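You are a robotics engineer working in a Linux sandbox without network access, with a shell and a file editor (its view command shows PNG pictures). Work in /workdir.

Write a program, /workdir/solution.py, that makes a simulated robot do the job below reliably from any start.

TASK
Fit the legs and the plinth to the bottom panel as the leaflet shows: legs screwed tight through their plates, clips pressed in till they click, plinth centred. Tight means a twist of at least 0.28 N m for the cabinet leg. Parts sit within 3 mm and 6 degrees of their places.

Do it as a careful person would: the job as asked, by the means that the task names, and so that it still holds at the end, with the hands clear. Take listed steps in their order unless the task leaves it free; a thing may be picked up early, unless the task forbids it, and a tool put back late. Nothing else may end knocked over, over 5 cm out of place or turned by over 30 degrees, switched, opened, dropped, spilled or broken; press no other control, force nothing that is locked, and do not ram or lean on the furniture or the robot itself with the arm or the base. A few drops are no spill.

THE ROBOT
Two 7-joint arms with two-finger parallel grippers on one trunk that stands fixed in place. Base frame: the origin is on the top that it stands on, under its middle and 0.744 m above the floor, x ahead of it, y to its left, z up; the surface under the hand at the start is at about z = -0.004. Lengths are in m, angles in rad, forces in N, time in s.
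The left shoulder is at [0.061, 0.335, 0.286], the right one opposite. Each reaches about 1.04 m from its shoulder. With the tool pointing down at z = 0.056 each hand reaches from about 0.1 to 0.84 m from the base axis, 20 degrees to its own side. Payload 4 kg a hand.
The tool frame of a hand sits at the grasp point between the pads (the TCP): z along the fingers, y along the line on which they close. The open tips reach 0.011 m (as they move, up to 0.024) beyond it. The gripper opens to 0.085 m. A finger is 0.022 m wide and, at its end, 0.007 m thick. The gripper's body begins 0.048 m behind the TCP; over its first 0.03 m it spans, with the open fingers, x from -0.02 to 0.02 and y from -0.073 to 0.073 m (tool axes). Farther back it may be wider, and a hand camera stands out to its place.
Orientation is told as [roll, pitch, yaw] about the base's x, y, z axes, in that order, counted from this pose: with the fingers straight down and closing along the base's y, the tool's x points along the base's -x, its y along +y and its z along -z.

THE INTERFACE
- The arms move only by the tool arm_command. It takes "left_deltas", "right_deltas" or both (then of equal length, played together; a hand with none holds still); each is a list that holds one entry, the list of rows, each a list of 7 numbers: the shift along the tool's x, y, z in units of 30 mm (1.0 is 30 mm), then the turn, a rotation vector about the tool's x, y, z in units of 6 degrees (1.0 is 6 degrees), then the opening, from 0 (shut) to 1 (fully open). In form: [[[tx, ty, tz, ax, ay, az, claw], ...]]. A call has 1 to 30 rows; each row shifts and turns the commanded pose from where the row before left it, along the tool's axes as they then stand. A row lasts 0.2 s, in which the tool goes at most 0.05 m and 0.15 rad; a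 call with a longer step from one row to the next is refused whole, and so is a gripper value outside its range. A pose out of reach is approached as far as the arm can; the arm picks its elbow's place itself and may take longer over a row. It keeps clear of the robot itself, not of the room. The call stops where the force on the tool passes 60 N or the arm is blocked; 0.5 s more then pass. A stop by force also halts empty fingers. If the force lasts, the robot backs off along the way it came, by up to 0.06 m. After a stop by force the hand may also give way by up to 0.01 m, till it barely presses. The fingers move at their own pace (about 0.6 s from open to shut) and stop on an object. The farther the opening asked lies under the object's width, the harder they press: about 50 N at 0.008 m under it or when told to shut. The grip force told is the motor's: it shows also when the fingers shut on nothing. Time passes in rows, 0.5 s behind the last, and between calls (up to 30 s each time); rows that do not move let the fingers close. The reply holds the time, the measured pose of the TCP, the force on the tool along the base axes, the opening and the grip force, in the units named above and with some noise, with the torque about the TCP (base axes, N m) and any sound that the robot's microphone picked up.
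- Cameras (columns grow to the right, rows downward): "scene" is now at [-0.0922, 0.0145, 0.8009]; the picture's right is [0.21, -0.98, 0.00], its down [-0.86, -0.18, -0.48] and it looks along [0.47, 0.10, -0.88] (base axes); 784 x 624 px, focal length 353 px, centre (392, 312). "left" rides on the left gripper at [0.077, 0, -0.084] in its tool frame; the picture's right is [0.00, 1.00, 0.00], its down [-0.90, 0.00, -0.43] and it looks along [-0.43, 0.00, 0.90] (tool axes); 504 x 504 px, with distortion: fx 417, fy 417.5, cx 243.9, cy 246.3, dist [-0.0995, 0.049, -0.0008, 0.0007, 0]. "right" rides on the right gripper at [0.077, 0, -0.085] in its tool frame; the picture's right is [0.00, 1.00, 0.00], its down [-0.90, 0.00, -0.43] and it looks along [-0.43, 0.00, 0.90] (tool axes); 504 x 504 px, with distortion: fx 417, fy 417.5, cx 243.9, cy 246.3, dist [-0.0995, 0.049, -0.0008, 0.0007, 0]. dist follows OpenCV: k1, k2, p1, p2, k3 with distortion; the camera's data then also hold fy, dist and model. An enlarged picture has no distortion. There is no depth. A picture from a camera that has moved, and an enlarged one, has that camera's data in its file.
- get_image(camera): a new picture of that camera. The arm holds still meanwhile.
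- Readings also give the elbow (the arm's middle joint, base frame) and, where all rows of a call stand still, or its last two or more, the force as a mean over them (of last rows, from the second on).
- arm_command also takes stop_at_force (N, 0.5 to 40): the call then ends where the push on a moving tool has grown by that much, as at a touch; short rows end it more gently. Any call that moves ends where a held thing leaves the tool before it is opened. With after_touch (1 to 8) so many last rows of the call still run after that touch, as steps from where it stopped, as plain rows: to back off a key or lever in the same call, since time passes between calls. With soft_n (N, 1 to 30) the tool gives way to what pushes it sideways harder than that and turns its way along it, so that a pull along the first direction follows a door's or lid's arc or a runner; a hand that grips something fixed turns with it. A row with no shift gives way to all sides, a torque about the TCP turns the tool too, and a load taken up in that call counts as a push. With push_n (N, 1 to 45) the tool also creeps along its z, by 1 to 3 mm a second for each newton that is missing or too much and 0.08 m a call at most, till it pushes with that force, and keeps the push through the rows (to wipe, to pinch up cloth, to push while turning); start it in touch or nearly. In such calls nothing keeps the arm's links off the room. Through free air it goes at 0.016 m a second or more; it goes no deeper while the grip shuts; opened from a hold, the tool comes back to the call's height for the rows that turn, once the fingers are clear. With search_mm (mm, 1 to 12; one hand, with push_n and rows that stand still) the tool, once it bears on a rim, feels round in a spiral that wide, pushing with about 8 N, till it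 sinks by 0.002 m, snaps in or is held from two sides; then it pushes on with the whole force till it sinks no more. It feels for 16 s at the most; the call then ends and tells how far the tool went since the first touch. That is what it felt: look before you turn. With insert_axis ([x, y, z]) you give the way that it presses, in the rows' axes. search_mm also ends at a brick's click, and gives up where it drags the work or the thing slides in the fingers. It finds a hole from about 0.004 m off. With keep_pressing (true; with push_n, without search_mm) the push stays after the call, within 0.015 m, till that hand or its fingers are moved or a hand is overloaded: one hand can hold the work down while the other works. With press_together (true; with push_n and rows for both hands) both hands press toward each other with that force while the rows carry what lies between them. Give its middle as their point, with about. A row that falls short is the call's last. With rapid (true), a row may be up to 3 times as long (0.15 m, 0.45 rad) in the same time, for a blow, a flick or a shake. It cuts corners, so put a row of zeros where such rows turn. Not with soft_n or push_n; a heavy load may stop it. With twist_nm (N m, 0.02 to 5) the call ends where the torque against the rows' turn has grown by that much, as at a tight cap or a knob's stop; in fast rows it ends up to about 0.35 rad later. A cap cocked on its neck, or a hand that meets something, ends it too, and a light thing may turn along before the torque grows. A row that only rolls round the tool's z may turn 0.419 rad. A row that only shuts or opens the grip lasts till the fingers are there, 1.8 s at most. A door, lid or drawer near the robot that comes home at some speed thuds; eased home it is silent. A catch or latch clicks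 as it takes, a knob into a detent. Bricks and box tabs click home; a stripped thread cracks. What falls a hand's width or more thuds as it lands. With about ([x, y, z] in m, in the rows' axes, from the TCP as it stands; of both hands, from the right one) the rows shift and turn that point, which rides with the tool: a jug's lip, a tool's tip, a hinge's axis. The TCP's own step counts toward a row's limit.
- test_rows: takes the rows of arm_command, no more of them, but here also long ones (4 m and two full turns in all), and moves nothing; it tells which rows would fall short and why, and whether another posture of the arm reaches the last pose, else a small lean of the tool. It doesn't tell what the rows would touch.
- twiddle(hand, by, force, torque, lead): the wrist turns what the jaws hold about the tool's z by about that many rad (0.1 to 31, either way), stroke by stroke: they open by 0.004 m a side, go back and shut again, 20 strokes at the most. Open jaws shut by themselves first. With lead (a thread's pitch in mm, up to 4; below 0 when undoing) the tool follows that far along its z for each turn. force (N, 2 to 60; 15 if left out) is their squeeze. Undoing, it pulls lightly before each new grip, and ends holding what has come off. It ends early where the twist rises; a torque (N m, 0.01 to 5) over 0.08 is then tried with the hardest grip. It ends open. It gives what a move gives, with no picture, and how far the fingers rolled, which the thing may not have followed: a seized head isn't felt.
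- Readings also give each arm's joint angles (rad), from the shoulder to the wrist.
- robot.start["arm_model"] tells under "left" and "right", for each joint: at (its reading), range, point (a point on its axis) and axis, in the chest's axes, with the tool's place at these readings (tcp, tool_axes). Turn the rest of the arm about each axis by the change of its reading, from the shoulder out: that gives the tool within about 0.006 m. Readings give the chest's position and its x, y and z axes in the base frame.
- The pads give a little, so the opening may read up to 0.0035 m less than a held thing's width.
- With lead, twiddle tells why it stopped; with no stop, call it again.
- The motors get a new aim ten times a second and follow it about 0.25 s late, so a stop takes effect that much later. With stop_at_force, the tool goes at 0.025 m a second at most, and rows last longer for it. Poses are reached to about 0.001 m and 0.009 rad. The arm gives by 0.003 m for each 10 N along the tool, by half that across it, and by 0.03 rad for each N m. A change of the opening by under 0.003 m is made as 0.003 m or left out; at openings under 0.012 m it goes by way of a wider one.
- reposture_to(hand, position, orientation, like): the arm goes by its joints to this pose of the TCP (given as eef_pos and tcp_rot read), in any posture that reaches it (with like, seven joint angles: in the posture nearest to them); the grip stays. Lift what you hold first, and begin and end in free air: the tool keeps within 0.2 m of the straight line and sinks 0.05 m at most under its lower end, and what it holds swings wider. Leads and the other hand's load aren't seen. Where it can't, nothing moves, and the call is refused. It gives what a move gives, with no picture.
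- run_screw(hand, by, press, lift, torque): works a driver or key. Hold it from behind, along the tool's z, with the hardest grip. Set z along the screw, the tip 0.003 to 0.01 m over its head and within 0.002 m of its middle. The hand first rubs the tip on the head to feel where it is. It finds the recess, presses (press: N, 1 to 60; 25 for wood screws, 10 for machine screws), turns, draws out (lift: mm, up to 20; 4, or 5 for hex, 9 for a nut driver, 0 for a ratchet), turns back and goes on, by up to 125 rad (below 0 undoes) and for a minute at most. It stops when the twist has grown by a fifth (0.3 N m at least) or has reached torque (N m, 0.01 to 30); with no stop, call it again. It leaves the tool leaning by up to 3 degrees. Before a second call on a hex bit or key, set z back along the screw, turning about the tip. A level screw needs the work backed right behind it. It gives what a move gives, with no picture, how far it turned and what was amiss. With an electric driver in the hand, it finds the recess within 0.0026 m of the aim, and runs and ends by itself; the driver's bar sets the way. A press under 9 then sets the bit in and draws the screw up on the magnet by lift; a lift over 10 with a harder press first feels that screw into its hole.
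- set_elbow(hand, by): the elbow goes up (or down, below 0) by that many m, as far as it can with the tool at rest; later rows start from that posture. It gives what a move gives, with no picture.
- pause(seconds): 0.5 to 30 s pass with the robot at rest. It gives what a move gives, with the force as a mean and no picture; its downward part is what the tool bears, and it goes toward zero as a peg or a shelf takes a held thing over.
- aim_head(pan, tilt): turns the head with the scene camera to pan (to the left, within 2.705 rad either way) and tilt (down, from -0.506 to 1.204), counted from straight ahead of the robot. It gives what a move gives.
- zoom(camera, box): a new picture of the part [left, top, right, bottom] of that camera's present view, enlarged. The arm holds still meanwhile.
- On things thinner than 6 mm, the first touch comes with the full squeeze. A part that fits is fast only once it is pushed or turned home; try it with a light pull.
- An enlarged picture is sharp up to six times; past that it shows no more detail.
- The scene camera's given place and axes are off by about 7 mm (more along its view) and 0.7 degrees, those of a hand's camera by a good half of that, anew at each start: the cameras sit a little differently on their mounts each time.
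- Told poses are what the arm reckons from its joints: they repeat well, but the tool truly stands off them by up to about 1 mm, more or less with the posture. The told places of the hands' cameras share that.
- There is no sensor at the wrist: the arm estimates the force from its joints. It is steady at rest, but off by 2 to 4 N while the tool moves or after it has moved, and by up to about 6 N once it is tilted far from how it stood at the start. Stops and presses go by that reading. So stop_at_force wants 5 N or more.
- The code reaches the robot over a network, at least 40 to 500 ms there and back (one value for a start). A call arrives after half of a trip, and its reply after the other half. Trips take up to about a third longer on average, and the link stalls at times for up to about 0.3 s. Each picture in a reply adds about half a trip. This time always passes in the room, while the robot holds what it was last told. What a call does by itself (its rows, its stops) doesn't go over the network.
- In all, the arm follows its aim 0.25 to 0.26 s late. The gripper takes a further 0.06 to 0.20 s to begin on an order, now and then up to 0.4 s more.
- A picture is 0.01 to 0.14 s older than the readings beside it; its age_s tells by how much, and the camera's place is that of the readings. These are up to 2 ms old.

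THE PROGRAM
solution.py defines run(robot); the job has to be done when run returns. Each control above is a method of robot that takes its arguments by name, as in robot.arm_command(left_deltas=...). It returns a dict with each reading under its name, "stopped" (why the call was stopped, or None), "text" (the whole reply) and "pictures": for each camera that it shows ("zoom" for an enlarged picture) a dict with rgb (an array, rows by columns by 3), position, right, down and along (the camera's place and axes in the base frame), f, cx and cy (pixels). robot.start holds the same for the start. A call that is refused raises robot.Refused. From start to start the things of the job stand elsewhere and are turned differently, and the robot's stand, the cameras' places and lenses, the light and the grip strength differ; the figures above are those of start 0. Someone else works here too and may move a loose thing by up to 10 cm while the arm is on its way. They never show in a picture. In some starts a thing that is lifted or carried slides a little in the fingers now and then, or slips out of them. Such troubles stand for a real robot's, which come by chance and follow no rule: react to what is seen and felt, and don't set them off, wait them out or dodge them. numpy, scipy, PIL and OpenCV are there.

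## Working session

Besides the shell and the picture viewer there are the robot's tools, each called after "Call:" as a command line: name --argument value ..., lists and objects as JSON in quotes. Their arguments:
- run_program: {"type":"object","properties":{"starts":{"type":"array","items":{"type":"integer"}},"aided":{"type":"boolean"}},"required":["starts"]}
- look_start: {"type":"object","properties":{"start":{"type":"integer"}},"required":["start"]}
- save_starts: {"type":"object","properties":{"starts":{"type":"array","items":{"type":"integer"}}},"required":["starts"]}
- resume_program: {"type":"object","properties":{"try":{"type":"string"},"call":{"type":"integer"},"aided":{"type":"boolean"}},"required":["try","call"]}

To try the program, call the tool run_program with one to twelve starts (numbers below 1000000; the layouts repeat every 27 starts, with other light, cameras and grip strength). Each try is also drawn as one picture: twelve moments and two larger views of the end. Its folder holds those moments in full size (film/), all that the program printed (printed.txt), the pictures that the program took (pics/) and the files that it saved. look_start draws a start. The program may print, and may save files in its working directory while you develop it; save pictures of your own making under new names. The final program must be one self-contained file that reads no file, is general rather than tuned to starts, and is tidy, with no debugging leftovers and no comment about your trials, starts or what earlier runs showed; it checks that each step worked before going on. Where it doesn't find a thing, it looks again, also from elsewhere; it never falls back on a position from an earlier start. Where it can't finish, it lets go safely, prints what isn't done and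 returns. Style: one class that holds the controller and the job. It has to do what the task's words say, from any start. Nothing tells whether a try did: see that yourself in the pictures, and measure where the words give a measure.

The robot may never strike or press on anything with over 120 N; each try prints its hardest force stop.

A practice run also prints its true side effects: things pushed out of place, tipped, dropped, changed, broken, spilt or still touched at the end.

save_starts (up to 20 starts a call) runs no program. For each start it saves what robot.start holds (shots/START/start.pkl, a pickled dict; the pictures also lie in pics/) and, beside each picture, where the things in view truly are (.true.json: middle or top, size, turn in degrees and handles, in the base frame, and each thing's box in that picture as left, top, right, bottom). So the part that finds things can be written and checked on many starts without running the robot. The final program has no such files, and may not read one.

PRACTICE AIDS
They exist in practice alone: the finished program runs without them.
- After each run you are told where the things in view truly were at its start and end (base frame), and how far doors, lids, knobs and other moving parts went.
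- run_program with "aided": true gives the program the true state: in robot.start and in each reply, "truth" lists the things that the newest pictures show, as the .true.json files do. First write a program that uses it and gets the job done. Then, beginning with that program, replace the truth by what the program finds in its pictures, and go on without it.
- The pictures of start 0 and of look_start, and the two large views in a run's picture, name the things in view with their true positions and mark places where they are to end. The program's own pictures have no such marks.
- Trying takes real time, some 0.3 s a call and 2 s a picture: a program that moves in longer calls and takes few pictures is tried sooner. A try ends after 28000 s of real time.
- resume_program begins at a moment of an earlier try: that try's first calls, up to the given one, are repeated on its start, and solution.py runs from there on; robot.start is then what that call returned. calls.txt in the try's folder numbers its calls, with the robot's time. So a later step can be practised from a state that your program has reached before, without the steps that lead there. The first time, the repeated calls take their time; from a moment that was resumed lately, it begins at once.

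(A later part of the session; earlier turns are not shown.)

```bash
cd /workdir && cat src/m_robot.py
```

```text
# ---------------------------------------------------------------- the robot and its job

HOVER = 0.075
PANEL_THICKNESS = 0.016
PANEL_SHARE = 0.4
HELD_SHARE = 0.35
THREAD_TURN = 19.0
SLACK = 0.003
SNUG = 0.48
TIGHT = 0.95
FIRM_PUSH = 30
FULL_PUSH = 50
CRAMPED = 4.0
STEREO_STEPS = np.array([(0, 0, 0), (0.12, -0.07, 0), (-0.07, -0.12, 0)])
SWINGS = np.array([0, 0.3, -0.3, 0.65, -0.65])
FOLDS = [(-0.15, 0, 1.75, 0, 1.4), (0.15, 0, 1.2, 0, 1.7), (0.12, 0, 0.5, 0, 1.0), (0.45, 0, 0.7, 0, 1.7)]
UPRIGHT = (-0.1, 0, 0.4, 0, 0.3)
LEVERS = np.array([0.5, 0.6, 0.4, 0.5, 0.25, 0.3, 0.08])
# A step that goes wrong raises RuntimeError; the others come from pictures that leave nothing to measure.
MISHAPS = (RuntimeError, ValueError, IndexError, cv2.error)


class PlinthBaseJob:
    """Drives the two arms through the leaflet's steps: plates, legs, clips, plinth."""

    def __init__(self, robot):
        self.robot = robot
        self.state = dict(robot.start)
        chest = shift(self.state["chest position"])
        self.arm = {hand: make_arm(self.state["arm_model"][hand], chest) for hand in HANDS}
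        self.opening = dict.fromkeys(HANDS, FULL_OPENING)
        self.held = dict.fromkeys(HANDS)
        self.first = {camera: make_view(picture) for camera, picture in self.state["pictures"].items()}
        self.told_mount = {hand: inverse(self.tool(hand)) @ self.first[hand].pose for hand in HANDS}
        self.mount = dict(self.told_mount)
        self.bench = None
        self.top = 0.0
        self.heights = np.full(MAP_SIZE, TALLEST, np.float32)
        self.things = []
        self.panel = None
        self.mirages = []
        self.clicks = 0
        self.sprung = 0
        self.mishaps = 0
        self.cornered = 0
        self.reviewed = set()
        self.random = np.random.default_rng(0)
        self.field = distance_field(self.heights)

    # ------------------------------------------------------------ readings and plain moves

    def call(self, name, **arguments):
        try:
            reply = getattr(self.robot, name)(**arguments)
        except self.robot.Refused as refusal:
            raise RuntimeError(f"{name} was refused: {refusal}") from None
        self.state.update(reply)
        heard = str(reply.get("heard"))
        clicks = heard.count("snap") + heard.count("click")
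        self.clicks, self.sprung = self.clicks + clicks, max(self.sprung + heard.count("pop") - clicks, 0)
        return reply

    def tool(self, hand):
        pose = shift(self.state[hand + "_eef_pos"])
        pose[:3, :3] = Rotation.from_euler("xyz", self.state[hand + "_tcp_rot"]).as_matrix()
        return pose @ FINGERS_DOWN

    def posture(self, hand):
        return np.array(self.state[hand + "_joint angles"])

    def gap(self, hand):
        return self.state[hand + "_opening"]

    def force(self, hand):
        return np.array(self.state[hand + "_force"])

    def twist(self, hand):
        return self.state[hand + "_wrist_torque"][2]

    def rows(self, hand, poses):
        claw = min(self.opening[hand] / FULL_OPENING, 1.0)
        return [[*map(float, place_of(step) / 0.03), *map(float, turn_of(step) / np.radians(6)), float(claw)]
                for step in inverse(np.array([self.tool(hand), *poses[:-1]])) @ poses]

    def follow(self, ways, **options):
        """Take each hand through its poses, one in each row; returns why the move was stopped, if so."""
        rows = {hand + "_deltas": self.rows(hand, poses) for hand, poses in ways.items()}
        for first in range(0, max(map(len, rows.values())), 30):
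            reply = self.call("arm_command", **{name: [rows[name][first:first + 30]] for name in rows}, **options)
            if reply["stopped"]:
                return reply["stopped"]
        return None

    def line(self, hand, goal, pace=0.04, **options):
        """Go straight to a tool pose, by at most pace a row."""
        start = self.tool(hand)
        change = inverse(start) @ goal
        count = int(max(length(place_of(change)) / pace, length(turn_of(change)) / 0.13)) + 1
        return self.follow({hand: partway(start, goal, count)}, **options)

    def glide(self, hand, goal, pace=0.04):
        """A straight move through free air."""
        stopped = self.line(hand, goal, pace)
        if stopped:
            raise RuntimeError(stopped)

    def grip(self, hand, opening):
        self.opening[hand] = min(opening, FULL_OPENING)
        self.follow({hand: [self.tool(hand)]})

    # ------------------------------------------------------------ keeping clear

    def map_obstacles(self, *without):
        heights = self.heights.copy()
        for arm in self.arm.values():
            stamp(heights, SHAPES["column foot"], shift(arm.points[0] * [1, 1, 0]))
        for part in self.things:
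            if not any(part is other for other in without):
                stamp(heights, SHAPES[part.kind], shift(-self.top * Z) @ part.pose)
        self.field = distance_field(heights)

    def moving_balls(self, hand, postures, balls):
        places, tools = forward(self.arm[hand], postures)
        return np.concatenate([link_balls(places), carried_balls(balls, tools)], 1)

    def body_balls(self, hand):
        return self.moving_balls(hand, self.posture(hand)[None], self.load_balls(hand))[0]

    def load_balls(self, hand):
        """Balls in the tool's frame for the hand as it is now, with what it holds."""
        balls, held = hand_balls(self.gap(hand)), self.held[hand]
        if held is None:
            return balls
        shape = SHAPES[held.kind]
        skin = apply(held.pose, shape.edge[::4] if held.kind == "plinth" else shape.skin[:60])
        return np.vstack([balls, np.c_[skin, np.full(len(skin), 0.0101 if held.kind == "plinth" else 0.005)]])

    def room_gap(self, balls):
        """For each set of balls (n, m, 4) the least gap to the wall, the mast and the things on the bench."""
        things = field_gap(self.field, balls - [0, 0, self.top, 0])
        wall = (self.bench.back - 0.015 - 0.06 * (balls[..., 2] - 0.8).clip(0)
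                - balls[..., :3] @ self.bench.way - balls[..., 3])
        over = balls[..., 2] - self.top - balls[..., 3]
        over = np.where(balls[..., 3] < 0.0045, (over - 0.001) * 10, over)
        return np.minimum(np.minimum(np.minimum(things, wall), over).min(1), ball_gap(balls, MAST_BALLS))

    def hand_gap(self, balls, poses):
        """For each tool pose, the least gap that the hand keeps to all that stands fixed."""
        columns, gaps = np.vstack([column_balls(arm) for arm in self.arm.values()]), []
        for batch in np.array_split(poses, len(poses) // 500 + 1):
            placed, guard = carried_balls(balls, batch), carried_balls(GUARD_BALLS, batch)
            gaps.append(np.min([self.room_gap(placed), ball_gap(placed, columns), 2 * ball_gap(guard, columns)], 0))
        return np.concatenate(gaps)

    def arm_gap(self, hand, postures, balls=None):
        """The least gap that the arm keeps in each posture; with balls, also the hand, and to the other arm."""
        other = other_hand(hand)
        places, tools = forward(self.arm[hand], postures)
        links = link_balls(places)
        wrist = np.c_[places[:, 5], np.full(len(places), 0.058)][:, None]
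        gap = np.minimum(self.room_gap(links[:, 1:]),
                         ball_gap(np.concatenate([links, wrist], 1), column_balls(self.arm[other], 0.4)))
        if balls is None:
            return gap
        if self.held[hand]:
            # What is carried stays over the bench, unless that has left the arm no way.
            gap = np.minimum(gap, (place_of(tools) @ self.bench.way - self.bench.front + 0.25 * self.cornered) / 4)
        moving = np.concatenate([links, carried_balls(balls, tools)], 1)
        return np.minimum(np.minimum(gap, self.hand_gap(balls, tools)), ball_gap(moving, self.body_balls(other)) - 0.02)

    def best_posture(self, hand, paths):
        """For tool paths (n, k, 4, 4): the posture to begin each in, and its cost (infinite where there is none)."""
        arm, (count, stops) = self.arm[hand], paths.shape[:2]
        poses = np.broadcast_to(paths[:, None], (count, len(SWINGS), stops, 4, 4)).reshape(-1, 4, 4)
        angles, room = solve_posture(arm, poses, np.tile(np.repeat(SWINGS, stops), count))
        angles, room = angles.reshape(-1, stops, 7), room.reshape(-1, stops).min(1)
        fine = (room > 0.03) & (np.abs(np.diff(angles, axis=1)).max((1, 2), initial=0) < 1.0)
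        cost = np.full(len(angles), np.inf)
        if fine.any():
            gap = self.arm_gap(hand, angles[fine].reshape(-1, 7)).reshape(-1, stops).min(1)
            straight_wrist = (0.35 - np.abs(angles[fine, :, 5]).min(1)).clip(0)
            behind_mast = angles[fine, 0, 0] * arm.sense[0] / heading(MAST_BALLS[8, :3] - arm.points[0]) > 1
            cost[fine] = (np.where(gap > 0.012, 40 * (0.045 - gap).clip(0), np.inf) + 6 * (0.25 - room[fine]).clip(0)
                          + 3 * straight_wrist + 6 * behind_mast)
        cost = cost.reshape(count, -1) + np.abs(SWINGS) + self.doubt(len(SWINGS))
        best = cost.argmin(1)
        return angles.reshape(count, -1, stops, 7)[np.arange(count), best, 0], cost.min(1) + self.doubt(count) + self.doubt()

    def doubt(self, count=None):
        """Chance costs that grow with the mishaps in a row, so that another way gets its turn."""
        return 0.7 * min(self.mishaps, 4) * self.random.uniform(size=count)

    def effort(self, hand, postures):
        return 0.15 * np.abs(postures - self.posture(hand)).max(-1)

    def route(self, hand, goal):
        """Postures that lead to the goal by clear, straight joint moves; none if there is no way."""
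        arm, start = self.arm[hand], self.posture(hand)
        if self.arm_gap(hand, goal[None], self.load_balls(hand))[0] < -0.004:
            return []
        nodes = [start, goal]
        for end in (start, goal):
            for height in (0.06, 0.14, 0.25, 0.36):
                raised = shift(height * Z) @ forward(arm, end[None])[1]
                options, room = solve_posture(arm, np.repeat(raised, len(SWINGS), 0), SWINGS)
                nodes += sorted(options[room > 0], key=lambda option: length(option - end))[:1]
            nodes += [np.r_[end[0] + aside, fold * arm.sense[1:6], end[6]]
                      for fold in (FOLDS[0], FOLDS[1], UPRIGHT) for aside in (-0.35, 0, 0.35)]
        shares = (self.random.uniform(0, 1, (2000, 1)) + self.random.normal(0, 0.25, (2000, 7))).clip(0, 1)
        strays = self.random.normal([0, -0.4, 0, 0, 0, 0, 0], [0.3, 0.3, 0.15, 0.35, 0.3, 0.4, 0.15], (2000, 7))
        samples = (start + (goal - start) * shares + strays).clip(arm.low + 0.01, arm.high - 0.01)
        return (self.link_up(hand, [*nodes, *samples[:120]]) or self.link_up(hand, nodes)
                or self.link_up(hand, [start, goal, *self.explore(hand, (start, goal), samples)], 0.02))

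    def clear_way(self, hand, start, goal):
        """The postures on a straight joint move, their gaps, and for each whether the way up to it is clear."""
        apart = np.abs(goal - start).max()
        way = np.linspace(start, goal, int(apart / 0.04) + 3)
        gaps, gone = self.arm_gap(hand, way, self.load_balls(hand)), np.linspace(0, apart, len(way))
        wanted = np.minimum(gaps[0] + 0.04 * gone, max(gaps[-1], -0.004) + 0.04 * gone[::-1]).clip(None, 0.024) - 0.004
        return way, gaps, np.logical_and.accumulate(gaps >= wanted)

    def explore(self, hand, ends, samples):
        """Grow a tree of clear moves from each end towards the samples till the two meet; the postures that join them."""
        arm, trees = self.arm[hand], [[[end]] for end in ends]
        for aim in samples:
            chains = []
            if self.random.uniform() < 0.5:
                twig = trees[0][self.random.integers(len(trees[0]))][-1]
                aim = self.random.normal(0.8 * twig + 0.2 * aim, 0.2).clip(arm.low + 0.01, arm.high - 0.01)
            for tree in trees:
                chain = min(tree, key=lambda chain: np.abs(chain[-1] - aim) @ LEVERS)
                way, gaps, clear = self.clear_way(hand, chain[-1], aim)
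                reached = way[1:][(clear & (gaps > 0.02))[1:]][-1:]
                chains.append([*chain, *reached])
                tree += chains[-1:] * len(reached)
                aim = chains[-1][-1]
            if np.allclose(chains[0][-1], chains[1][-1]):
                return chains[0][1:] + chains[1][1:]
            trees.reverse()
        return []

    def link_up(self, hand, nodes, room=0.03):
        """The shortest clear chain of the postures from the first to the second."""
        arm = self.arm[hand]
        nodes = np.array(nodes).clip(arm.low + 0.01, arm.high - 0.01)
        roomy = (self.arm_gap(hand, nodes, self.load_balls(hand)) > room) & (np.abs(nodes[:, 3]) > 0.3)
        nodes = nodes[roomy | (np.arange(len(nodes)) < 2)]
        apart = np.abs(nodes[:, None] - nodes[None])
        costs, cleared = apart.max(2) + 0.1 * apart.sum(2) + 0.4, set()
        for _ in range(250):
            before = dijkstra(costs, indices=0, return_predecessors=True)[1]
            if before[1] < 0:
                break
            chain = [1]
            while chain[0] != 0:
                chain.insert(0, before[chain[0]])
            for a, b in zip(chain, chain[1:]):
                if (a, b) not in cleared and not self.clear_way(hand, nodes[a], nodes[b])[2][-1]:
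                    costs[a, b] = costs[b, a] = np.inf
                    break
                cleared.add((a, b))
            else:
                return list(nodes[chain[1:]])
        return []

    def swing_to(self, hand, goal):
        """A straight joint move, in halves where the tool would stray far from a straight line or it is refused."""
        start = self.posture(hand)
        poses = forward(self.arm[hand], np.linspace(start, goal, 21))[1]
        path = place_of(poses)
        stray = length(path - np.linspace(path[0], path[-1], 21)).max()
        if stray < 0.16 and path[:, 2].min() > path[[0, -1], 2].min() - 0.035:
            angles = Rotation.from_matrix((poses[-1] @ FINGERS_DOWN)[:3, :3]).as_euler("xyz")
            try:
                stopped = self.call("reposture_to", hand=hand, position=path[-1].tolist(), orientation=angles.tolist(),
                                    like=goal.tolist())["stopped"]
            except RuntimeError:
                if np.abs(goal - start).max() < 0.5:
                    raise
            else:
                if stopped:
                    raise RuntimeError(stopped)
                return
        self.swing_to(hand, (start + goal) / 2)
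        self.swing_to(hand, goal)

    def travel(self, hand, goal):
        nodes = self.route(hand, goal)
        for node in nodes:
            self.swing_to(hand, node)
        return bool(nodes)

    def make_room(self, hand, wanted):
        """Fold the arm away from the sets of balls, above all from the last, with as little travel as will do."""
        arm, now = self.arm[hand], self.posture(hand)
        options = np.array([[bearing, *fold, 0] for bearing in np.arange(-2.8, 2.9, 0.2) for fold in FOLDS]) * arm.sense
        options[:, 6] = now[6].clip(-2.5, 2.5)
        balls = self.load_balls(hand)
        options = np.vstack([now, options[self.arm_gap(hand, options, balls) > 0.035]])
        folded, wanted = self.moving_balls(hand, options, balls[balls[:, 3] > 0.01]), wanted[:, wanted[0, :, 3] > 0.01]
        apart, at_last = ball_gap(folded, np.vstack(wanted)), ball_gap(folded, wanted[-1])
        cost = np.abs(options - now).max(1) + 12 * (0.2 - apart).clip(0) + 4 * (apart < 0.05) + 60 * (0.14 - at_last).clip(0)
        for goal in options[np.argsort(cost)[:6]]:
            if np.abs(goal - now).max() < 0.1 or self.travel(hand, goal):
                return

    def go(self, hand, goal, alone=True):
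        """Bring the arm to a posture. If it is to be alone there, the other one gives way first."""
        moving = self.moving_balls(hand, np.linspace(self.posture(hand), goal, 12), self.load_balls(hand))
        gaps = ball_gap(moving, self.body_balls(other_hand(hand)))
        if alone and (gaps[3:].min() < 0.05 or gaps[-1] < 0.14):
            self.make_room(other_hand(hand), moving)
        self.cornered = 0 if self.travel(hand, goal) else self.cornered + 1
        if self.cornered:
            raise RuntimeError(f"no clear way for the {hand} arm")

    # ------------------------------------------------------------ looking

    def robot_balls(self, camera):
        """The balls of the robot that may hide something from a camera, but for those of its own hand."""
        balls = [MAST_BALLS[:-1] if camera == "scene" else MAST_BALLS]
        for hand in HANDS:
            links = link_balls(forward(self.arm[hand], self.posture(hand)[None])[0])[0]
            balls += [column_balls(self.arm[hand]), links if hand == camera else self.body_balls(hand)]
        return np.vstack(balls)

    def look(self, camera, points=None):
        """A picture, enlarged round the points if there are any, with what the robot hides marked blind."""
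        size = self.first[camera].size
        low, high = np.zeros(2), size
        if points is not None:
            lens = SimpleNamespace(pose=self.tool(camera) @ self.mount[camera], f=0.98 * self.first[camera].f,
                                   centre=self.first[camera].centre)
            pixels = project(lens, points).clip(0, size)
            side = min(max(np.ptp(pixels, axis=0).max() + 30, 110), size.min())
            low = ((pixels.min(0) + pixels.max(0) - side) / 2).clip(0, size - side)
            high = low + side
        picture = self.call("zoom", camera=camera, box=[int(v) for v in (*low, *high)])["pictures"]["zoom"]
        if camera == "scene":
            view = make_view(picture)
        else:
            view = make_view(picture, inverse(self.told_mount[camera]) @ self.mount[camera])
            view.tool = view.pose @ inverse(self.mount[camera])
            for corners in finger_blocks(self.gap(camera)):
                hide(view, apply(view.tool, corners))
        balls, eye = self.robot_balls(camera), place_of(view.pose)
        farthest = np.inf if points is None else length(points - eye).max()
        hide_balls(view, balls[length(balls[:, :3] - eye) - balls[:, 3] < farthest])
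        return view

    def calibrate(self, hand):
        """Find how the hand's camera truly sits, from where it sees the finger pads."""
        self.grip(hand, 0.06)
        pads, tool = make_pads(self.gap(hand)), self.tool(hand)
        view = self.look(hand)
        view.blind[:] = 0
        index, _, normals, _ = drawn_edges(pads, view.tool, view)
        shifts = grid(0.012, 0.012, 0.016, step=0.0012) @ view.pose[:3, :3].T
        scores = score_shifts(edge_maps(scaled(view.colour, 0.4)), 0.4, view, apply(view.tool, pads.edge[index]),
                              direction_layers(normals), shifts)
        slack = np.diag([0.004 ** -2] * 3 + [0.015 ** -2] * 3)
        fits = [fit_pose(pads, guess, [view], (2, 1.5, 1, 0.7, 0.7), slack)
                for guess in shift(shifts[np.argsort(-scores)[:8]]) @ view.tool]
        pose = max(fits, key=lambda fit: fit[1])[0]
        self.mount[hand] = inverse(pose) @ view.pose
        views = [self.look(hand, apply(tool, corners)) for corners in pads.pieces]
        for view in views:
            view.blind[:] = 0
        pose, share = fit_pose(pads, views[0].tool, views, (0.8, 0.6, 0.4, 0.3, 0.25, 0.25), slack)
        self.mount[hand] = inverse(pose) @ views[0].pose
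        self.grip(hand, FULL_OPENING)
        return share

    def find_wall(self):
        views = []
        for pan in (-0.9, 0.0, 0.9):
            self.call("aim_head", pan=pan, tilt=1.15)
            views.append(self.look("scene"))
        self.bench = find_bench(views)

    def find_viewpoint(self, target, distance):
        """The hand and posture that put a camera most nearly over the target, with room to shift about."""
        leans = [(0, 0)] + list(itertools.product((0.2, 0.4, 0.65), np.arange(8) * np.pi / 4))
        lean, bearing, roll = np.array([(*pair, r) for pair in leans for r in np.arange(12) * np.pi / 6]).T
        cameras = (shift(target) @ turn(Z, bearing) @ turn(Y, lean) @ turn(Z, roll - bearing) @ shift(distance * Z)
                   @ turn(X, np.pi - 0.08))
        sight = target + np.linspace(0.15, 1, 12)[:, None] * (place_of(cameras) - target)[:, None]
        sight = np.concatenate([sight, np.full(sight.shape[:2] + (1,), 0.02)], -1)
        fixed = np.vstack([MAST_BALLS] + [column_balls(arm) for arm in self.arm.values()])
        hidden = (np.minimum(field_gap(self.field, sight[:, 2:] - [0, 0, self.top, 0]).min(1), ball_gap(sight, fixed)) < 0)
        options = []
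        for hand in HANDS:
            paths = cameras[:, None] @ shift(STEREO_STEPS * distance) @ inverse(self.mount[hand])
            gap = self.hand_gap(hand_balls(FULL_OPENING), paths.reshape(-1, 4, 4)).reshape(len(paths), -1).min(1)
            clear = np.flatnonzero(gap > 0.02)
            if len(clear):
                postures, cost = self.best_posture(hand, paths[clear])
                cost += 2 * lean[clear] + 5 * hidden[clear] + length(target - self.arm[hand].points[0])
                cost += 1.7 * self.effort(hand, postures) + 3 * bool(self.held[hand])
                options.append((cost.min(), hand, postures[cost.argmin()]))
        cost, hand, posture = min(options, key=lambda option: option[0], default=(np.inf, None, None))
        if cost == np.inf:
            raise RuntimeError("no camera can be brought over that place")
        return hand, posture

    def scan(self, target, distance):
        hand, posture = self.find_viewpoint(target, distance)
        self.go(hand, posture)
        if self.opening[hand] < FULL_OPENING and self.held[hand] is None:
            self.grip(hand, FULL_OPENING)
        camera = self.tool(hand) @ self.mount[hand]
        views = [self.look(hand)]
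        for step in STEREO_STEPS[1:] * distance:
            self.glide(hand, camera @ shift(step) @ inverse(self.mount[hand]))
            views.append(self.look(hand))
        return views

    def survey(self, centre, half, distance):
        """Scan the bench on either side of a point, each time where the most is still unseen."""
        spots = grid(half, 0.35, 0, step=0.025) @ [self.bench.along, self.bench.way, Z]
        spots += (centre @ self.bench.along) * self.bench.along + (self.bench.back - 0.385) * self.bench.way
        nearness = np.exp(-(length(spots[:, None] - spots) / (0.4 * distance)) ** 4)
        unseen, target = np.ones(len(spots)), centre
        while (nearness @ unseen).max() > 80 * distance ** 2:
            target = spots[(nearness @ unseen * (1 - 0.3 * length(spots - target))).argmax()]
            unseen[length(spots - target) < 0.08] = 0
            nearness[length(spots - target) < 0.1] = 0
            try:
                views = self.scan(target + 0.03 * Z, distance)
            except RuntimeError:
                continue
            unseen[in_sight(views[0], project(views[0], spots), 12)] = 0
            yield views
```

```bash
cd /workdir && sed -n 1,470p src/n_job.py
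```

```text
    # ------------------------------------------------------------ what lies where

    def loose(self, kind):
        return [thing for thing in self.things if thing.kind == kind and thing.seat is None]

    def seated(self, kind):
        return [thing for thing in self.things if thing.kind == kind and thing.seat is not None]

    def free_seats(self, kind):
        taken = [place_of(thing.seat) for thing in self.seated(kind)]
        return np.array([seat for seat in SEATS[kind] if all(length(place_of(seat) - at) > 0.04 for at in taken)])

    def in_the_way(self):
        """The small parts that lie loose on the panel."""
        return [part for kind in RESTING for part in self.loose(kind) if part.tries < 4
                and (np.abs(apply(inverse(self.panel.pose) @ part.pose, SHAPES[kind].skin)) < (0.155, 0.095, 1)).all(1).any()]

    def forget(self, thing):
        self.things = [other for other in self.things if other is not thing]

    def nearest_seat(self, kind, pose):
        """Where a part in that pose would stand in the nearest free seat, in the panel's frame."""
        seats = np.vstack(shift(PROUD[kind] * Z) @ self.free_seats(kind)[:, None] @ SAME_WAYS[kind])
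        return min(seats, key=lambda seat: np.linalg.norm((self.panel.pose @ seat - pose) * [1, 1, 1, 100]))

    def move_panel(self, pose):
        self.panel.pose = pose
        for thing in self.things:
            if thing.seat is not None:
                thing.pose = pose @ thing.seat

    def take_stock(self):
        """Survey the bench: the big things, the height of everything else, and the small parts."""
        start = self.first["scene"]
        scans = list(self.survey(back_project(start, start.centre, 0), 0.62, 0.52))
        views = [view for scan in scans for view in scan]
        points = np.vstack([scan_points(scan, self.bench) for scan in scans])
        self.panel = find_board("panel", np.eye(4), views, points, self.bench, np.median(points[:, 2]) - 0.003, [])
        self.things = [self.panel]
        self.panel.pose, self.top = face_panel(self.panel.pose, views), self.panel.pose[2, 3] - PANEL_THICKNESS
        plinth = find_plinth([prepared(view, self.bench, self.things) for view in views], points, self.bench, self.top)
        if plinth.merit > 0.6:
            self.things += [plinth, make_thing("rest", plinth.pose)]
        for kind, tilts in (("plate holder", [0]), ("leg holder", [0, np.pi / 2])):
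            thing = max((find_board(kind, lying, views, points, self.bench, self.top, self.things)
                         for lying in turn(X, tilts)), key=lambda thing: thing.merit)
            if thing.merit > 0.55:
                self.things.append(thing)
        self.heights = height_map(points - self.top * Z, self.bench, self.things)
        for scan in scans:
            self.note_parts(scan)
        self.heights = height_map(points - self.top * Z, self.bench, self.things)

    def credible(self, part):
        """Whether a fit is good enough to act on; much on the bench has straight edges like the plinth's."""
        return part.share > 0.35 and part.merit > (max(0.85 - 0.04 * self.mishaps, 0.6) if part.kind == "plinth" else 0.5)

    def note_parts(self, views):
        """Add the small parts that a scan shows; of two in one place the better fit stays."""
        middles = cells_round(-9 * (X + Y), 9 * (X + Y))[1]
        depth, along = middles @ self.bench.way[:2], (middles - self.panel.pose[:2, 3]) @ self.bench.along[:2]
        outside = (depth < self.bench.front + 0.01) | (depth > self.bench.back - 0.02) | (np.abs(along) > 0.7)
        known = [thing for thing in self.things if thing.kind not in RESTING or thing.merit > 0.75]
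        maps = [prepared(view, self.bench, known) for view in views]
        for part in find_parts(maps, known, np.maximum(tall_only(self.heights), 0.01 * outside), self.top):
            if abs((middle(part) - middle(self.panel)) @ self.bench.along) > 0.56:
                part.merit *= 0.7
            if part.merit < 0.75 and any(length(middle(part) - spot) < 0.025 for spot in self.mirages):
                continue
            rivals = [thing for thing in self.things if thing.kind in RESTING and length(middle(thing) - middle(part)) < 0.028]
            if all(rival.merit < part.merit and rival.seat is None for rival in rivals):
                for rival in rivals:
                    self.forget(rival)
                self.things.append(part)
        if not any(thing and thing.kind == "plinth" for thing in (*self.things, *self.held.values())):
            plinth = find_plinth(maps, scan_points(views, self.bench), self.bench, self.top)
            self.things += [plinth] if self.credible(plinth) else []
        for kind in RESTING:
            for spare in sorted(self.loose(kind), key=lambda part: -part.merit)[len(self.free_seats(kind)):]:
                if spare.merit < 0.7:
                    self.forget(spare)

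    def without_others(self, views, thing):
        """The views, blind where the other parts hide the thing."""
        others = [other for other in self.things if other.kind in SEATS and other.merit > 0.75]
        others += [make_thing(held.kind, self.tool(hand) @ held.pose) for hand, held in self.held.items() if held]
        views = [SimpleNamespace(**{**vars(view), "blind": view.blind.copy()}) for view in views]
        edge = apply(thing.pose, SHAPES[thing.kind].edge[::3])
        for view, other in itertools.product(views, others):
            to_other, shape = inverse(other.pose), SHAPES[other.kind]
            if (length(middle(other) - middle(thing)) > 0.012
                    and crossed(shape.solids, apply(to_other, edge), place_of(to_other @ view.pose)).any()
                    and (thing.kind not in ("leg", "plinth") or middle(other)[2] > middle(thing)[2] - 0.015)):
                view.blind |= silhouette(view, shape, other.pose, 0.002)
        return views

    def inspect(self, part):
        """Look at a loose part from close by. If it is no longer there, look round and raise."""
        self.map_obstacles()
        views = self.scan(middle(part), 0.38 if part.kind == "plinth" else 0.25)
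        maps = [prepared(view, self.bench, self.things) for view in views]
        if part.kind == "plinth":
            seen = find_plinth(maps, scan_points(views, self.bench), self.bench, self.top)
        else:
            seen = polish(max(part_near((part.kind,), middle(part), maps, self.top, 6), fit_part(part.kind, part.pose, maps),
                              key=lambda thing: thing.merit), maps)
        log('seen', seen.kind, show(seen.pose), '%.2f %.2f' % (seen.share, seen.merit), 'moved', (middle(seen) - middle(part)) * 1e3)
        if not self.credible(seen):
            self.forget(part)
            self.mirages.append(middle(part))
            self.note_parts(self.scan(middle(part), 0.42))
            raise RuntimeError(f"the {part.kind} is not where it was")
        pose = rolled_level(seen.pose) if part.kind == "leg" else seen.pose
        sunk = self.top - 0.002 - apply(pose, SHAPES[part.kind].corners)[:, 2].min()
        part.pose, part.merit = shift(max(sunk, 0) * Z) @ pose, max(seen.merit, 0.8)
        around = cells_round(middle(part) - 0.1, middle(part) + 0.1)[0]
        self.heights[around] = tall_only(self.heights)[around]
        seat = self.nearest_seat(part.kind, pose)
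        off = inverse(self.panel.pose @ seat) @ pose
        if length(place_of(off)) < 0.004 and length(turn_of(off)) < 0.15:
            part.seat, part.pose = seat, self.panel.pose @ seat
        for other in self.loose(part.kind):
            if other is not part and length(middle(other) - middle(part)) < 0.018:
                self.forget(other)
        self.note_parts(views)

    def search(self, kind):
        """Go over the bench again, from lower down, till a part of that kind turns up."""
        self.map_obstacles()
        self.mirages = []
        for views in self.survey(middle(self.panel), 0.66, 0.42):
            self.note_parts(views)
            if any(part.merit > 0.7 for part in self.loose(kind)):
                return
        if not self.loose(kind):
            raise RuntimeError(f"no further {kind} is to be seen")

    def locate_panel(self, views, slack):
        """Measure anew where the panel lies; returns whether it was found near its last place."""
        guess = self.panel.pose
        pose, self.panel.share = fit_pose(SHAPES["panel"], guess, self.without_others(views, self.panel),
                                          (6, 5, 4, 3, 2, 1.2, 0.8, 0.8), slack_in(guess, *slack))
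        log('panel', show(inverse(guess) @ pose), '%.2f' % self.panel.share)
        if self.panel.share > PANEL_SHARE:
            self.move_panel(pose)
        return self.panel.share > PANEL_SHARE

    def view_panel(self):
        """Scan the panel and measure where it lies, seeking it from higher up if it has been moved."""
        for _ in range(2):
            self.map_obstacles()
            views = self.scan(middle(self.panel) + 0.03 * Z, 0.36)
            if self.locate_panel(views, LEVEL):
                self.top = self.panel.pose[2, 3] - PANEL_THICKNESS
                return views
            views = self.scan(middle(self.panel), 0.55)
            found = find_board("panel", np.eye(4), views, scan_points(views, self.bench), self.bench, self.top, [])
            self.move_panel(max(found.pose @ turn(Z, [0, np.pi]), key=lambda pose: pose[:3, 0] @ self.panel.pose[:3, 0]))
        raise RuntimeError("the panel is not to be seen")

    def review(self, kind):
        """See that the parts of a kind stand in their seats; any that does not counts as loose again."""
        views = self.view_panel()
        for part in self.seated(kind):
            seen = refit(kind, part.pose, SHOVES, self.without_others(views, part), SLIDING)
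            off = inverse(part.pose) @ seen.pose
            log('review', kind, show(off), '%.2f' % seen.share)
            if not part.fast and (seen.share < 0.25 or length(place_of(off)[int(kind == "plinth"):]) > 0.005):
                part.seat = None
            elif kind == "plinth":
                pose, share = fit_ends(seen.pose, self.without_others(views, part))
                log('ends', show(inverse(part.pose) @ pose), '%.2f' % share)
                if share < 0.4:
                    raise RuntimeError("the ends of the plinth are not to be seen")
                part.pose, part.seat = pose, inverse(self.panel.pose) @ pose
        if len(self.free_seats(kind)):
            raise RuntimeError(f"a {kind} is not in its seat")
        self.reviewed.add(kind)

    # ------------------------------------------------------------ planning grasps

    def grasp_costs(self, hand, poses, grasps, allowed=True, play=0.007, margin=0.004):
        """For each part pose (..., 4, 4) and each grasp: its cost, and the posture that hovers over it."""
        tools = poses[..., None, :, :] @ grasps.pose
        costs, postures = np.full(tools.shape[:-2], np.inf), np.zeros(tools.shape[:-2] + (7,))
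        gap = np.full(costs.shape, -1.0)
        near = length(place_of(tools, -0.31 * Z) - self.arm[hand].points[1])
        fine = allowed & (tools[..., 2, 2] < -0.3) & (np.abs(tools[..., 2, 1]) < 0.53) & (near < 0.74) & (near > 0.23)
        for width in np.unique(grasps.width):
            some, balls = fine & (grasps.width == width), gripping_balls(width, play)
            balls[:, 3] += margin * (balls[:, 3] > 0.01)
            if some.any():
                gap[some] = self.hand_gap(balls, tools[some])
            some &= gap > 0
            if some.any():
                gap[some] = np.minimum(gap[some], self.hand_gap(balls[balls[:, 3] > 0.015], lifted(tools[some], HOVER)))
        fine = gap > 0
        if fine.any():
            postures[fine], costs[fine] = self.best_posture(hand, np.stack([lifted(tools[fine], HOVER), tools[fine]], 1))
        return costs + 250 * (0.005 - gap).clip(0) + 2 * np.abs(tools[..., 2, 1]), postures

    def grasp_table(self, kind, poses, allowed, play):
        """The least cost, over the part's ways round, by pose, hand and grasp."""
        poses = poses[:, None] @ SAME_WAYS[kind]
        return np.stack([self.grasp_costs(hand, poses, GRASPS[kind], allowed, play)[0].min(1) for hand in HANDS], 1)

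    def bench_spots(self, step):
        """Places on the bench before the robot, well inside its edges."""
        spots = grid(0.7, 1.0, 0, step=step) + 0.4 * X
        depth = spots @ self.bench.way
        return spots[(depth > self.bench.front + 0.14) & (depth < self.bench.back - 0.12) & (length(spots) > 0.17)]

    def staging_poses(self, part, lying):
        """Poses in which the part, lying that way up, could be laid down on free places of the bench."""
        spots = self.bench_spots(0.02)
        spots = spots[(np.abs((spots - middle(self.panel)) @ self.bench.along) < 0.47) & (spots[:, 0] > 0.08)]
        room = np.minimum(self.field[cell_of(spots)][:, 0] * 1e-3, self.field[cell_of(spots)][:, 12] * 6e-4)
        reach = np.array([(np.abs(length(spots - arm.points[0] * [1, 1, 0]) - 0.48) - 0.1).clip(0) for arm in self.arm.values()])
        chosen = []
        for strain in (reach.max(0), reach.max(0), reach[0], reach[1]):
            score = room.clip(0, 0.1) - 0.3 * strain - 0.02 * length(spots - place_of(self.panel.pose)) - (room < 0.055)
            for spot in chosen:
                score -= length(spots - spot) < 0.12
            chosen.append(spots[score.argmax()])
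        shape = SHAPES[part.kind]
        lying = shift(-place_of(lying, middle_of(shape))) @ lying
        lying = shift((self.top - apply(lying, shape.corners)[:, 2].min()) * Z) @ lying
        return np.array([shift(spot) @ turn(Z, yaw) @ lying for spot in chosen for yaw in np.arange(12) * np.pi / 6])

    def entries(self, kind):
        """The poses in which a part can be put in, and their added costs: a clip also goes in when it leans a little."""
        leans = np.array([0, 0.055, -0.055] if kind == "clip" else [0])
        seats = self.panel.pose @ self.free_seats(kind)
        return np.vstack(seats[:, None] @ turn(X, leans)), np.tile(40 * np.abs(leans), len(seats))

    def seating_costs(self, kind):
        """By hand and grasp, the cost of putting a part straight into a free seat."""
        poses, extra = self.entries(kind)
        return (self.grasp_table(kind, poses, GRASPS[kind].final, 0.003) + extra[:, None, None]).min(0)

    def look_ahead(self, part):
        """What it costs to seat the part, with new grips on the way: from each hand's grasps, and from where it may be laid."""
        stages = part.home[None] if part.kind == "plinth" else self.staging_poses(part, RESTING[part.kind][0])
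        grasps, held = GRASPS[part.kind], self.seating_costs(part.kind)
        handling = self.grasp_table(part.kind, stages, True, 0.007)
        for _ in range(3):
            laid = (handling + held + grasps.cost).min((1, 2)) + 4
            passed = (passing_table(part.kind) + (held + grasps.cost)[::-1, None]).min(2)
            held = np.minimum(np.minimum(held, passed), (handling + laid[:, None, None]).min(0))
        return SimpleNamespace(held=held, stages=stages, laid=laid)

    def plan_pick(self, part):
        """The way to take the part that costs least, with all that follows till it is seated."""
        self.map_obstacles(part)
        grasps, ways, part.home, part.ahead = GRASPS[part.kind], SAME_WAYS[part.kind], part.pose, None

        def cheapest(onward, limit):
            best = None
            for (play, vector, extra), (h, hand) in itertools.product(APPROACHES, enumerate(HANDS)):
                if extra + (onward[h] + grasps.cost).min() >= limit:
                    continue
                turned = askew(grasps, vector)
                costs, over = self.grasp_costs(hand, part.pose @ ways, turned, onward[h] < limit, play)
                costs += grasps.cost + self.effort(hand, over) + extra + onward[h]
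                i, g = np.unravel_index(costs.argmin(), costs.shape)
                if costs[i, g] < limit:
                    limit = costs[i, g]
                    best = SimpleNamespace(hand=hand, grasp=turned.pose[g], settled=grasps.pose[g], width=grasps.width[g],
                                           final=grasps.final[g], same=ways[i], play=play, over=over[i, g])
                    best.note = (hand, '%.1f of %.1f' % (limit - onward[h, g], limit), 'w%.0f' % (grasps.width[g] * 1e3), vector, show(grasps.pose[g] @ FINGERS_DOWN))  # DEV
            return best

        plan = cheapest(self.seating_costs(part.kind), 5)
        if plan is None:
            part.ahead = self.look_ahead(part)
            plan = cheapest(part.ahead.held, np.inf)
        if plan is None:
            raise RuntimeError(f"no way to take the {part.kind} to a seat")
        log('pick plan', *plan.note)
        return plan

    def plan_placing(self, hand, poses, extra):
        """Of the poses, each with its extra cost, the one that the held part is best brought to."""
        held, ways = self.held[hand], SAME_WAYS[self.held[hand].kind]
        grasp = SimpleNamespace(pose=inverse(held.pose)[None], width=np.array([self.gap(hand)]))
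        costs, over = self.grasp_costs(hand, poses[:, None] @ ways, grasp, True, 0.003, 0.001)
        costs = (costs + self.effort(hand, over))[..., 0] + np.reshape(extra, (-1, 1))
        k, i = np.unravel_index(costs.argmin(), costs.shape)
        return SimpleNamespace(cost=costs[k, i], hand=hand, goal=poses[k] @ ways[i], over=over[k, i, 0], grasp=grasp.pose[0])

    def plan_unloading(self, hand, extra=0):
        """A way to put the held part on the bench just as it lies in the fingers."""
        held = self.held[hand]
        return self.plan_placing(hand, shift(0.008 * Z) @ self.staging_poses(held, FINGERS_DOWN @ held.pose), extra)

    def plan_meeting(self, giver, grasp, width):
        """The postures in which the hands best meet in the air, for the other to take the held part by that grasp."""
        held, taker = self.held[giver], other_hand(giver)
        given, shoulders = inverse(held.pose), [self.arm[hand].points[0] * [1, 1, 0] for hand in (giver, taker)]
        across = unit(given[:3, 2] - grasp[:3, 2])
        aside = unit(np.cross(across, given[:3, 2] + 0.01 * given[:3, 0]))
        level = np.eye(4)
        level[:3, :3] = across, aside, np.cross(across, aside)
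        spots = self.bench_spots(0.08)
        spots = spots[np.argsort(length(spots - 0.38 * X))[:20]]
        spots = np.vstack([spots + (self.top + height) * Z for height in (0.14, 0.22, 0.32)])
        yaw, pitch, roll = block((0, 0.6, -0.6), (0, 0.5, -0.5), (0, 0.6, -0.6, 1.2, -1.2)).T
        turns = turn(Z, heading(shoulders[1] - shoulders[0]) + yaw) @ turn(Y, pitch) @ turn(X, roll) @ level
        poses = (shift(spots)[:, None] @ turns @ shift(-place_of(grasp))).reshape(-1, 4, 4)
        costs, postures = 3 * poses[:, 2, 3], []
        stops = shift(np.outer([0, HOVER], -Z))
        for hand, path, balls in ((giver, given @ stops, self.load_balls(giver)), (taker, grasp @ stops[::-1], hand_balls(0.085))):
            over, cost = self.best_posture(hand, poses[:, None] @ path)
            costs += cost + self.effort(hand, over) + np.where(self.hand_gap(balls, poses @ path[0]) > 0.035, 0, np.inf)
            postures.append(over)
        for k in np.argsort(costs)[:min(np.isfinite(costs).sum(), 30)]:
            ours = self.moving_balls(giver, postures[0][k][None], self.load_balls(giver))
            theirs = self.moving_balls(taker, postures[1][k][None], gripping_balls(width, 0.007))
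            if ball_gap(ours, theirs[0])[0] > 0.024:
                return SimpleNamespace(cost=costs[k], hand=taker, settled=grasp, width=width, play=0.007,
                                       offer=postures[0][k], over=postures[1][k])
        return None

    def plan_passing(self, giver, limit):
        """The best hand-over of the held part, if there is one that costs less than the limit."""
        held, grasps = self.held[giver], GRASPS[self.held[giver].kind]
        costs = (passing_costs(held.kind, inverse(held.pose), self.gap(giver)) + grasps.cost + self.doubt()
                 + held.ahead.held[HANDS.index(other_hand(giver))])
        takers, options = SAME_WAYS[held.kind][:, None] @ grasps.pose, []
        while costs.min() < limit and len(options) < 2:
            i, g = np.unravel_index(costs.argmin(), costs.shape)
            plan = self.plan_meeting(giver, takers[i, g], grasps.width[g])
            if plan:
                plan.cost, plan.final = plan.cost + costs[i, g], grasps.final[g]
                options.append(plan)
            costs[(takers[..., :3, :3] * takers[i, g, :3, :3]).sum((2, 3)) > 2.6] = np.inf
        return min(options, key=lambda option: option.cost, default=None)

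    def find_holds(self, part, grasps, play, move=np.eye(4)):
        """The ways, easiest first, to put a hand to a seated part, which is then to stay or to be pushed along that move.

        Jaws that face the move can stay slack, so that they put no twist on the part.
        """
        self.map_obstacles(part)
        ways, holds = SAME_WAYS[part.kind], []
        jaws = (part.pose @ ways[:, None] @ grasps.pose)[..., :3, 1]
        aslant = length(np.cross(jaws, unit(place_of(move @ part.pose - part.pose))))
        openings = (grasps.width + SLACK) * (aslant < 0.55)
        for hand in HANDS:
            costs, over = self.grasp_costs(hand, np.array([part.pose, move @ part.pose])[:, None] @ ways, grasps, True, play)
            costs = costs.mean(0) + grasps.cost + self.effort(hand, over[0]) + 12 * aslant.clip(0, 0.55) ** 2
            holds += [SimpleNamespace(cost=costs[i, g], hand=hand, part=part, grasp=grasps.pose[g], width=grasps.width[g],
                                      same=ways[i], play=play, over=over[0, i, g], opening=openings[i, g])
                      for i, g in np.argwhere(costs < np.inf)]
        self.map_obstacles()
        return sorted(holds, key=lambda hold: hold.cost)

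    def plan_touch(self, part, grasps, play):
        holds = self.find_holds(part, grasps, play)
        if not holds:
            raise RuntimeError(f"the {part.kind} is out of reach")
        return holds[0]

    def holding_balls(self, holds):
        """For each of one hand's holds, the balls that the arm fills while it hovers and while it holds."""
        balls = hand_balls(holds[0].width + 2 * holds[0].play)
        balls = self.moving_balls(holds[0].hand, np.array([hold.over for hold in holds]), balls[balls[:, 3] > 0.01])
        return np.concatenate([balls, balls - [0, 0, HOVER, 0]], 1)

    def clip_strain(self, panel):
        """With the panel in that pose, what it costs to reach the worst of the clips' free seats."""
        now, count = self.panel.pose, len(self.free_seats("clip"))
        if not count:
            return 0
        self.move_panel(panel)
        self.map_obstacles()
        poses, extra = self.entries("clip")
        costs = self.grasp_table("clip", poses, GRASPS["clip"].final, 0.003).min((1, 2)) + extra
        self.move_panel(now)
        return costs.reshape(count, -1).min(1).max()

    def plan_panel_shift(self):
        """A short slide of the panel over free bench that gives more room at the clips' seats, if there is one."""
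        now, shape = self.panel.pose, SHAPES["panel"]
        least, best = self.clip_strain(now) - 0.5, None
        steps = grid(0.0451, 0.0451, 0.0451, step=0.005)
        ways = np.array([now @ shift(share * steps * [1, 1, 0]) @ turn(Z, 5 * share * steps[:, 2]) for share in (0, 0.5, 1)])
        self.map_obstacles(self.panel, *(thing for thing in self.things if thing.seat is not None))
        gaps = self.field[..., 0][cell_of(apply(ways, shape.edge[shape.edge[:, 2] < -0.015][::2]))]
        strayed = inverse(self.panel.home) @ ways[2]
        free = (gaps >= gaps[0].clip(0, 12)).all((0, 2)) & (length(place_of(strayed)) < 0.0451) & (strayed[:, 0, 0] > 0.95)
        columns = np.array([arm.points[0, :2] for arm in self.arm.values()] + [MAST_BALLS[0, :2]])
        room = length(apply(ways[2], place_of(self.free_seats("clip")))[..., None, :2] - columns).min((1, 2))
        for k in np.flatnonzero(free)[np.argsort((0.2 * length(steps) - room.clip(0, 0.17))[free])[:40]]:
            strain = self.clip_strain(ways[2, k]) + 20 * length(steps[k])
            if strain < least:
                least, best = strain, ways[2, k] @ inverse(now)
        log('shift', least, best is not None and show(inverse(now) @ best @ now))
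        return best

    def plan_sliding(self, move):
        """Both hands' holds on two of the legs, clear of each other, for sliding the panel by that move."""
        holds = [hold for leg in self.seated("leg") for hold in self.find_holds(leg, LEG_HOLDS, 0.007, move)]
        lefts, rights = ([hold for hold in holds if hold.hand == hand] for hand in HANDS)
        options = []
        if lefts and rights:
            balls, costs = self.holding_balls(rights), np.array([hold.cost for hold in rights])
            for left in sorted(lefts, key=lambda hold: hold.cost)[::len(lefts) // 60 + 1]:
                total = left.cost + costs + crowding(ball_gap(balls, self.holding_balls([left])[0]))
                options.append((total.min(), left, rights[total.argmin()]))
        cost, *pair = min(options, key=lambda option: option[0], default=(np.inf,))
        if cost == np.inf:
            raise RuntimeError("no way to slide the panel with both hands")
        log('slide %.1f' % cost, length(middle(pair[0].part) - middle(pair[1].part)))
        return pair

    def plan_tightening(self, leg):
        """One hand's strokes about the leg, and the other's hold on another leg, clear of each other."""
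        drag = leg.pose @ turn(Z, -0.005) @ inverse(leg.pose)
        holds = [hold for other in self.seated("leg") if other is not leg
                 for hold in self.find_holds(other, LEG_HOLDS, 0.007, drag)]
        for hold in holds:
            hold.cost += 1 / length(middle(hold.part) - middle(leg))
        ways, balls, options = SAME_WAYS["leg"], hand_balls(TWISTS.width[0] + 0.014), []
        self.map_obstacles(leg)
        for hand, arc in itertools.product(HANDS, (1.2, 0.8, 0.45)):
            helps = [hold for hold in holds if hold.hand != hand]
            if not helps:
                continue
            helper, helping = self.holding_balls(helps), np.array([hold.cost for hold in helps])
            middles = (leg.pose @ ways[:, None] @ TWISTS.pose).reshape(-1, 4, 4)
            swings = leg.pose @ turn(Z, arc * np.array([0, 0.5, 1, 0.5, 0, -0.5, -1])) @ inverse(leg.pose)
            paths = np.concatenate([lifted(middles, HOVER)[:, None], swings @ middles[:, None]], 1)
            over, costs = self.best_posture(hand, paths)
            gaps = self.hand_gap(balls, paths.reshape(-1, 4, 4)).reshape(len(paths), -1).min(1)
            costs += np.where(gaps > 0.008, 0, np.inf) + np.tile(TWISTS.cost, len(ways)) + 1.5 / arc + self.effort(hand, over)
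            for k in np.argsort(costs)[:min(np.isfinite(costs).sum(), 40)]:
                if options and costs[k] + helping.min() > min(option[0] for option in options):
                    break
                postures = solve_posture(self.arm[hand], np.repeat(paths[k], 3, 0), np.tile([-0.3, 0, 0.3], len(paths[k])))[0]
                swept = np.vstack([*link_balls(forward(self.arm[hand], np.vstack([postures, over[k]]))[0]),
                                   *carried_balls(balls[balls[:, 3] > 0.01], paths[k])])
                total = helping + crowding(ball_gap(helper, swept))
                i, g = divmod(k, len(TWISTS.cost))
                stroke = SimpleNamespace(hand=hand, part=leg, grasp=TWISTS.pose[g], width=TWISTS.width[g], same=ways[i],
                                         play=0.007, over=over[k], arc=arc)
                options.append((costs[k] + total.min(), stroke, helps[total.argmin()]))
        self.map_obstacles()
        cost, stroke, hold = min(options, key=lambda option: option[0], default=(np.inf, None, None))
        if cost == np.inf:
            raise RuntimeError("no way to hold the panel and turn the leg")
        log('twist %.1f' % cost, stroke.hand, stroke.arc, show(stroke.grasp @ FINGERS_DOWN), 'hold', show(hold.grasp @ FINGERS_DOWN), length(middle(hold.part) - middle(leg)))
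        return stroke, hold

    # ------------------------------------------------------------ picking and placing

    def look_at(self, hand, kind, pose):
        """A close view of a part from a hand's camera."""
        corners = apply(pose, SHAPES[kind].corners)
        return self.look(hand, np.vstack(corners + 0.006 * np.vstack([np.eye(3), -np.eye(3)])[:, None]))

    def hover(self, plan, alone=True):
        """Open the fingers as far as the plan says and bring them over their goal."""
        self.grip(plan.hand, plan.width + 2 * plan.play)
        self.go(plan.hand, plan.over, alone)

    def reach_for(self, part, plan):
        """From the hover, see that the part is still there and lower the open fingers round it."""
        hand, seen, views = plan.hand, make_thing(part.kind, part.pose @ plan.same, share=0), []
```

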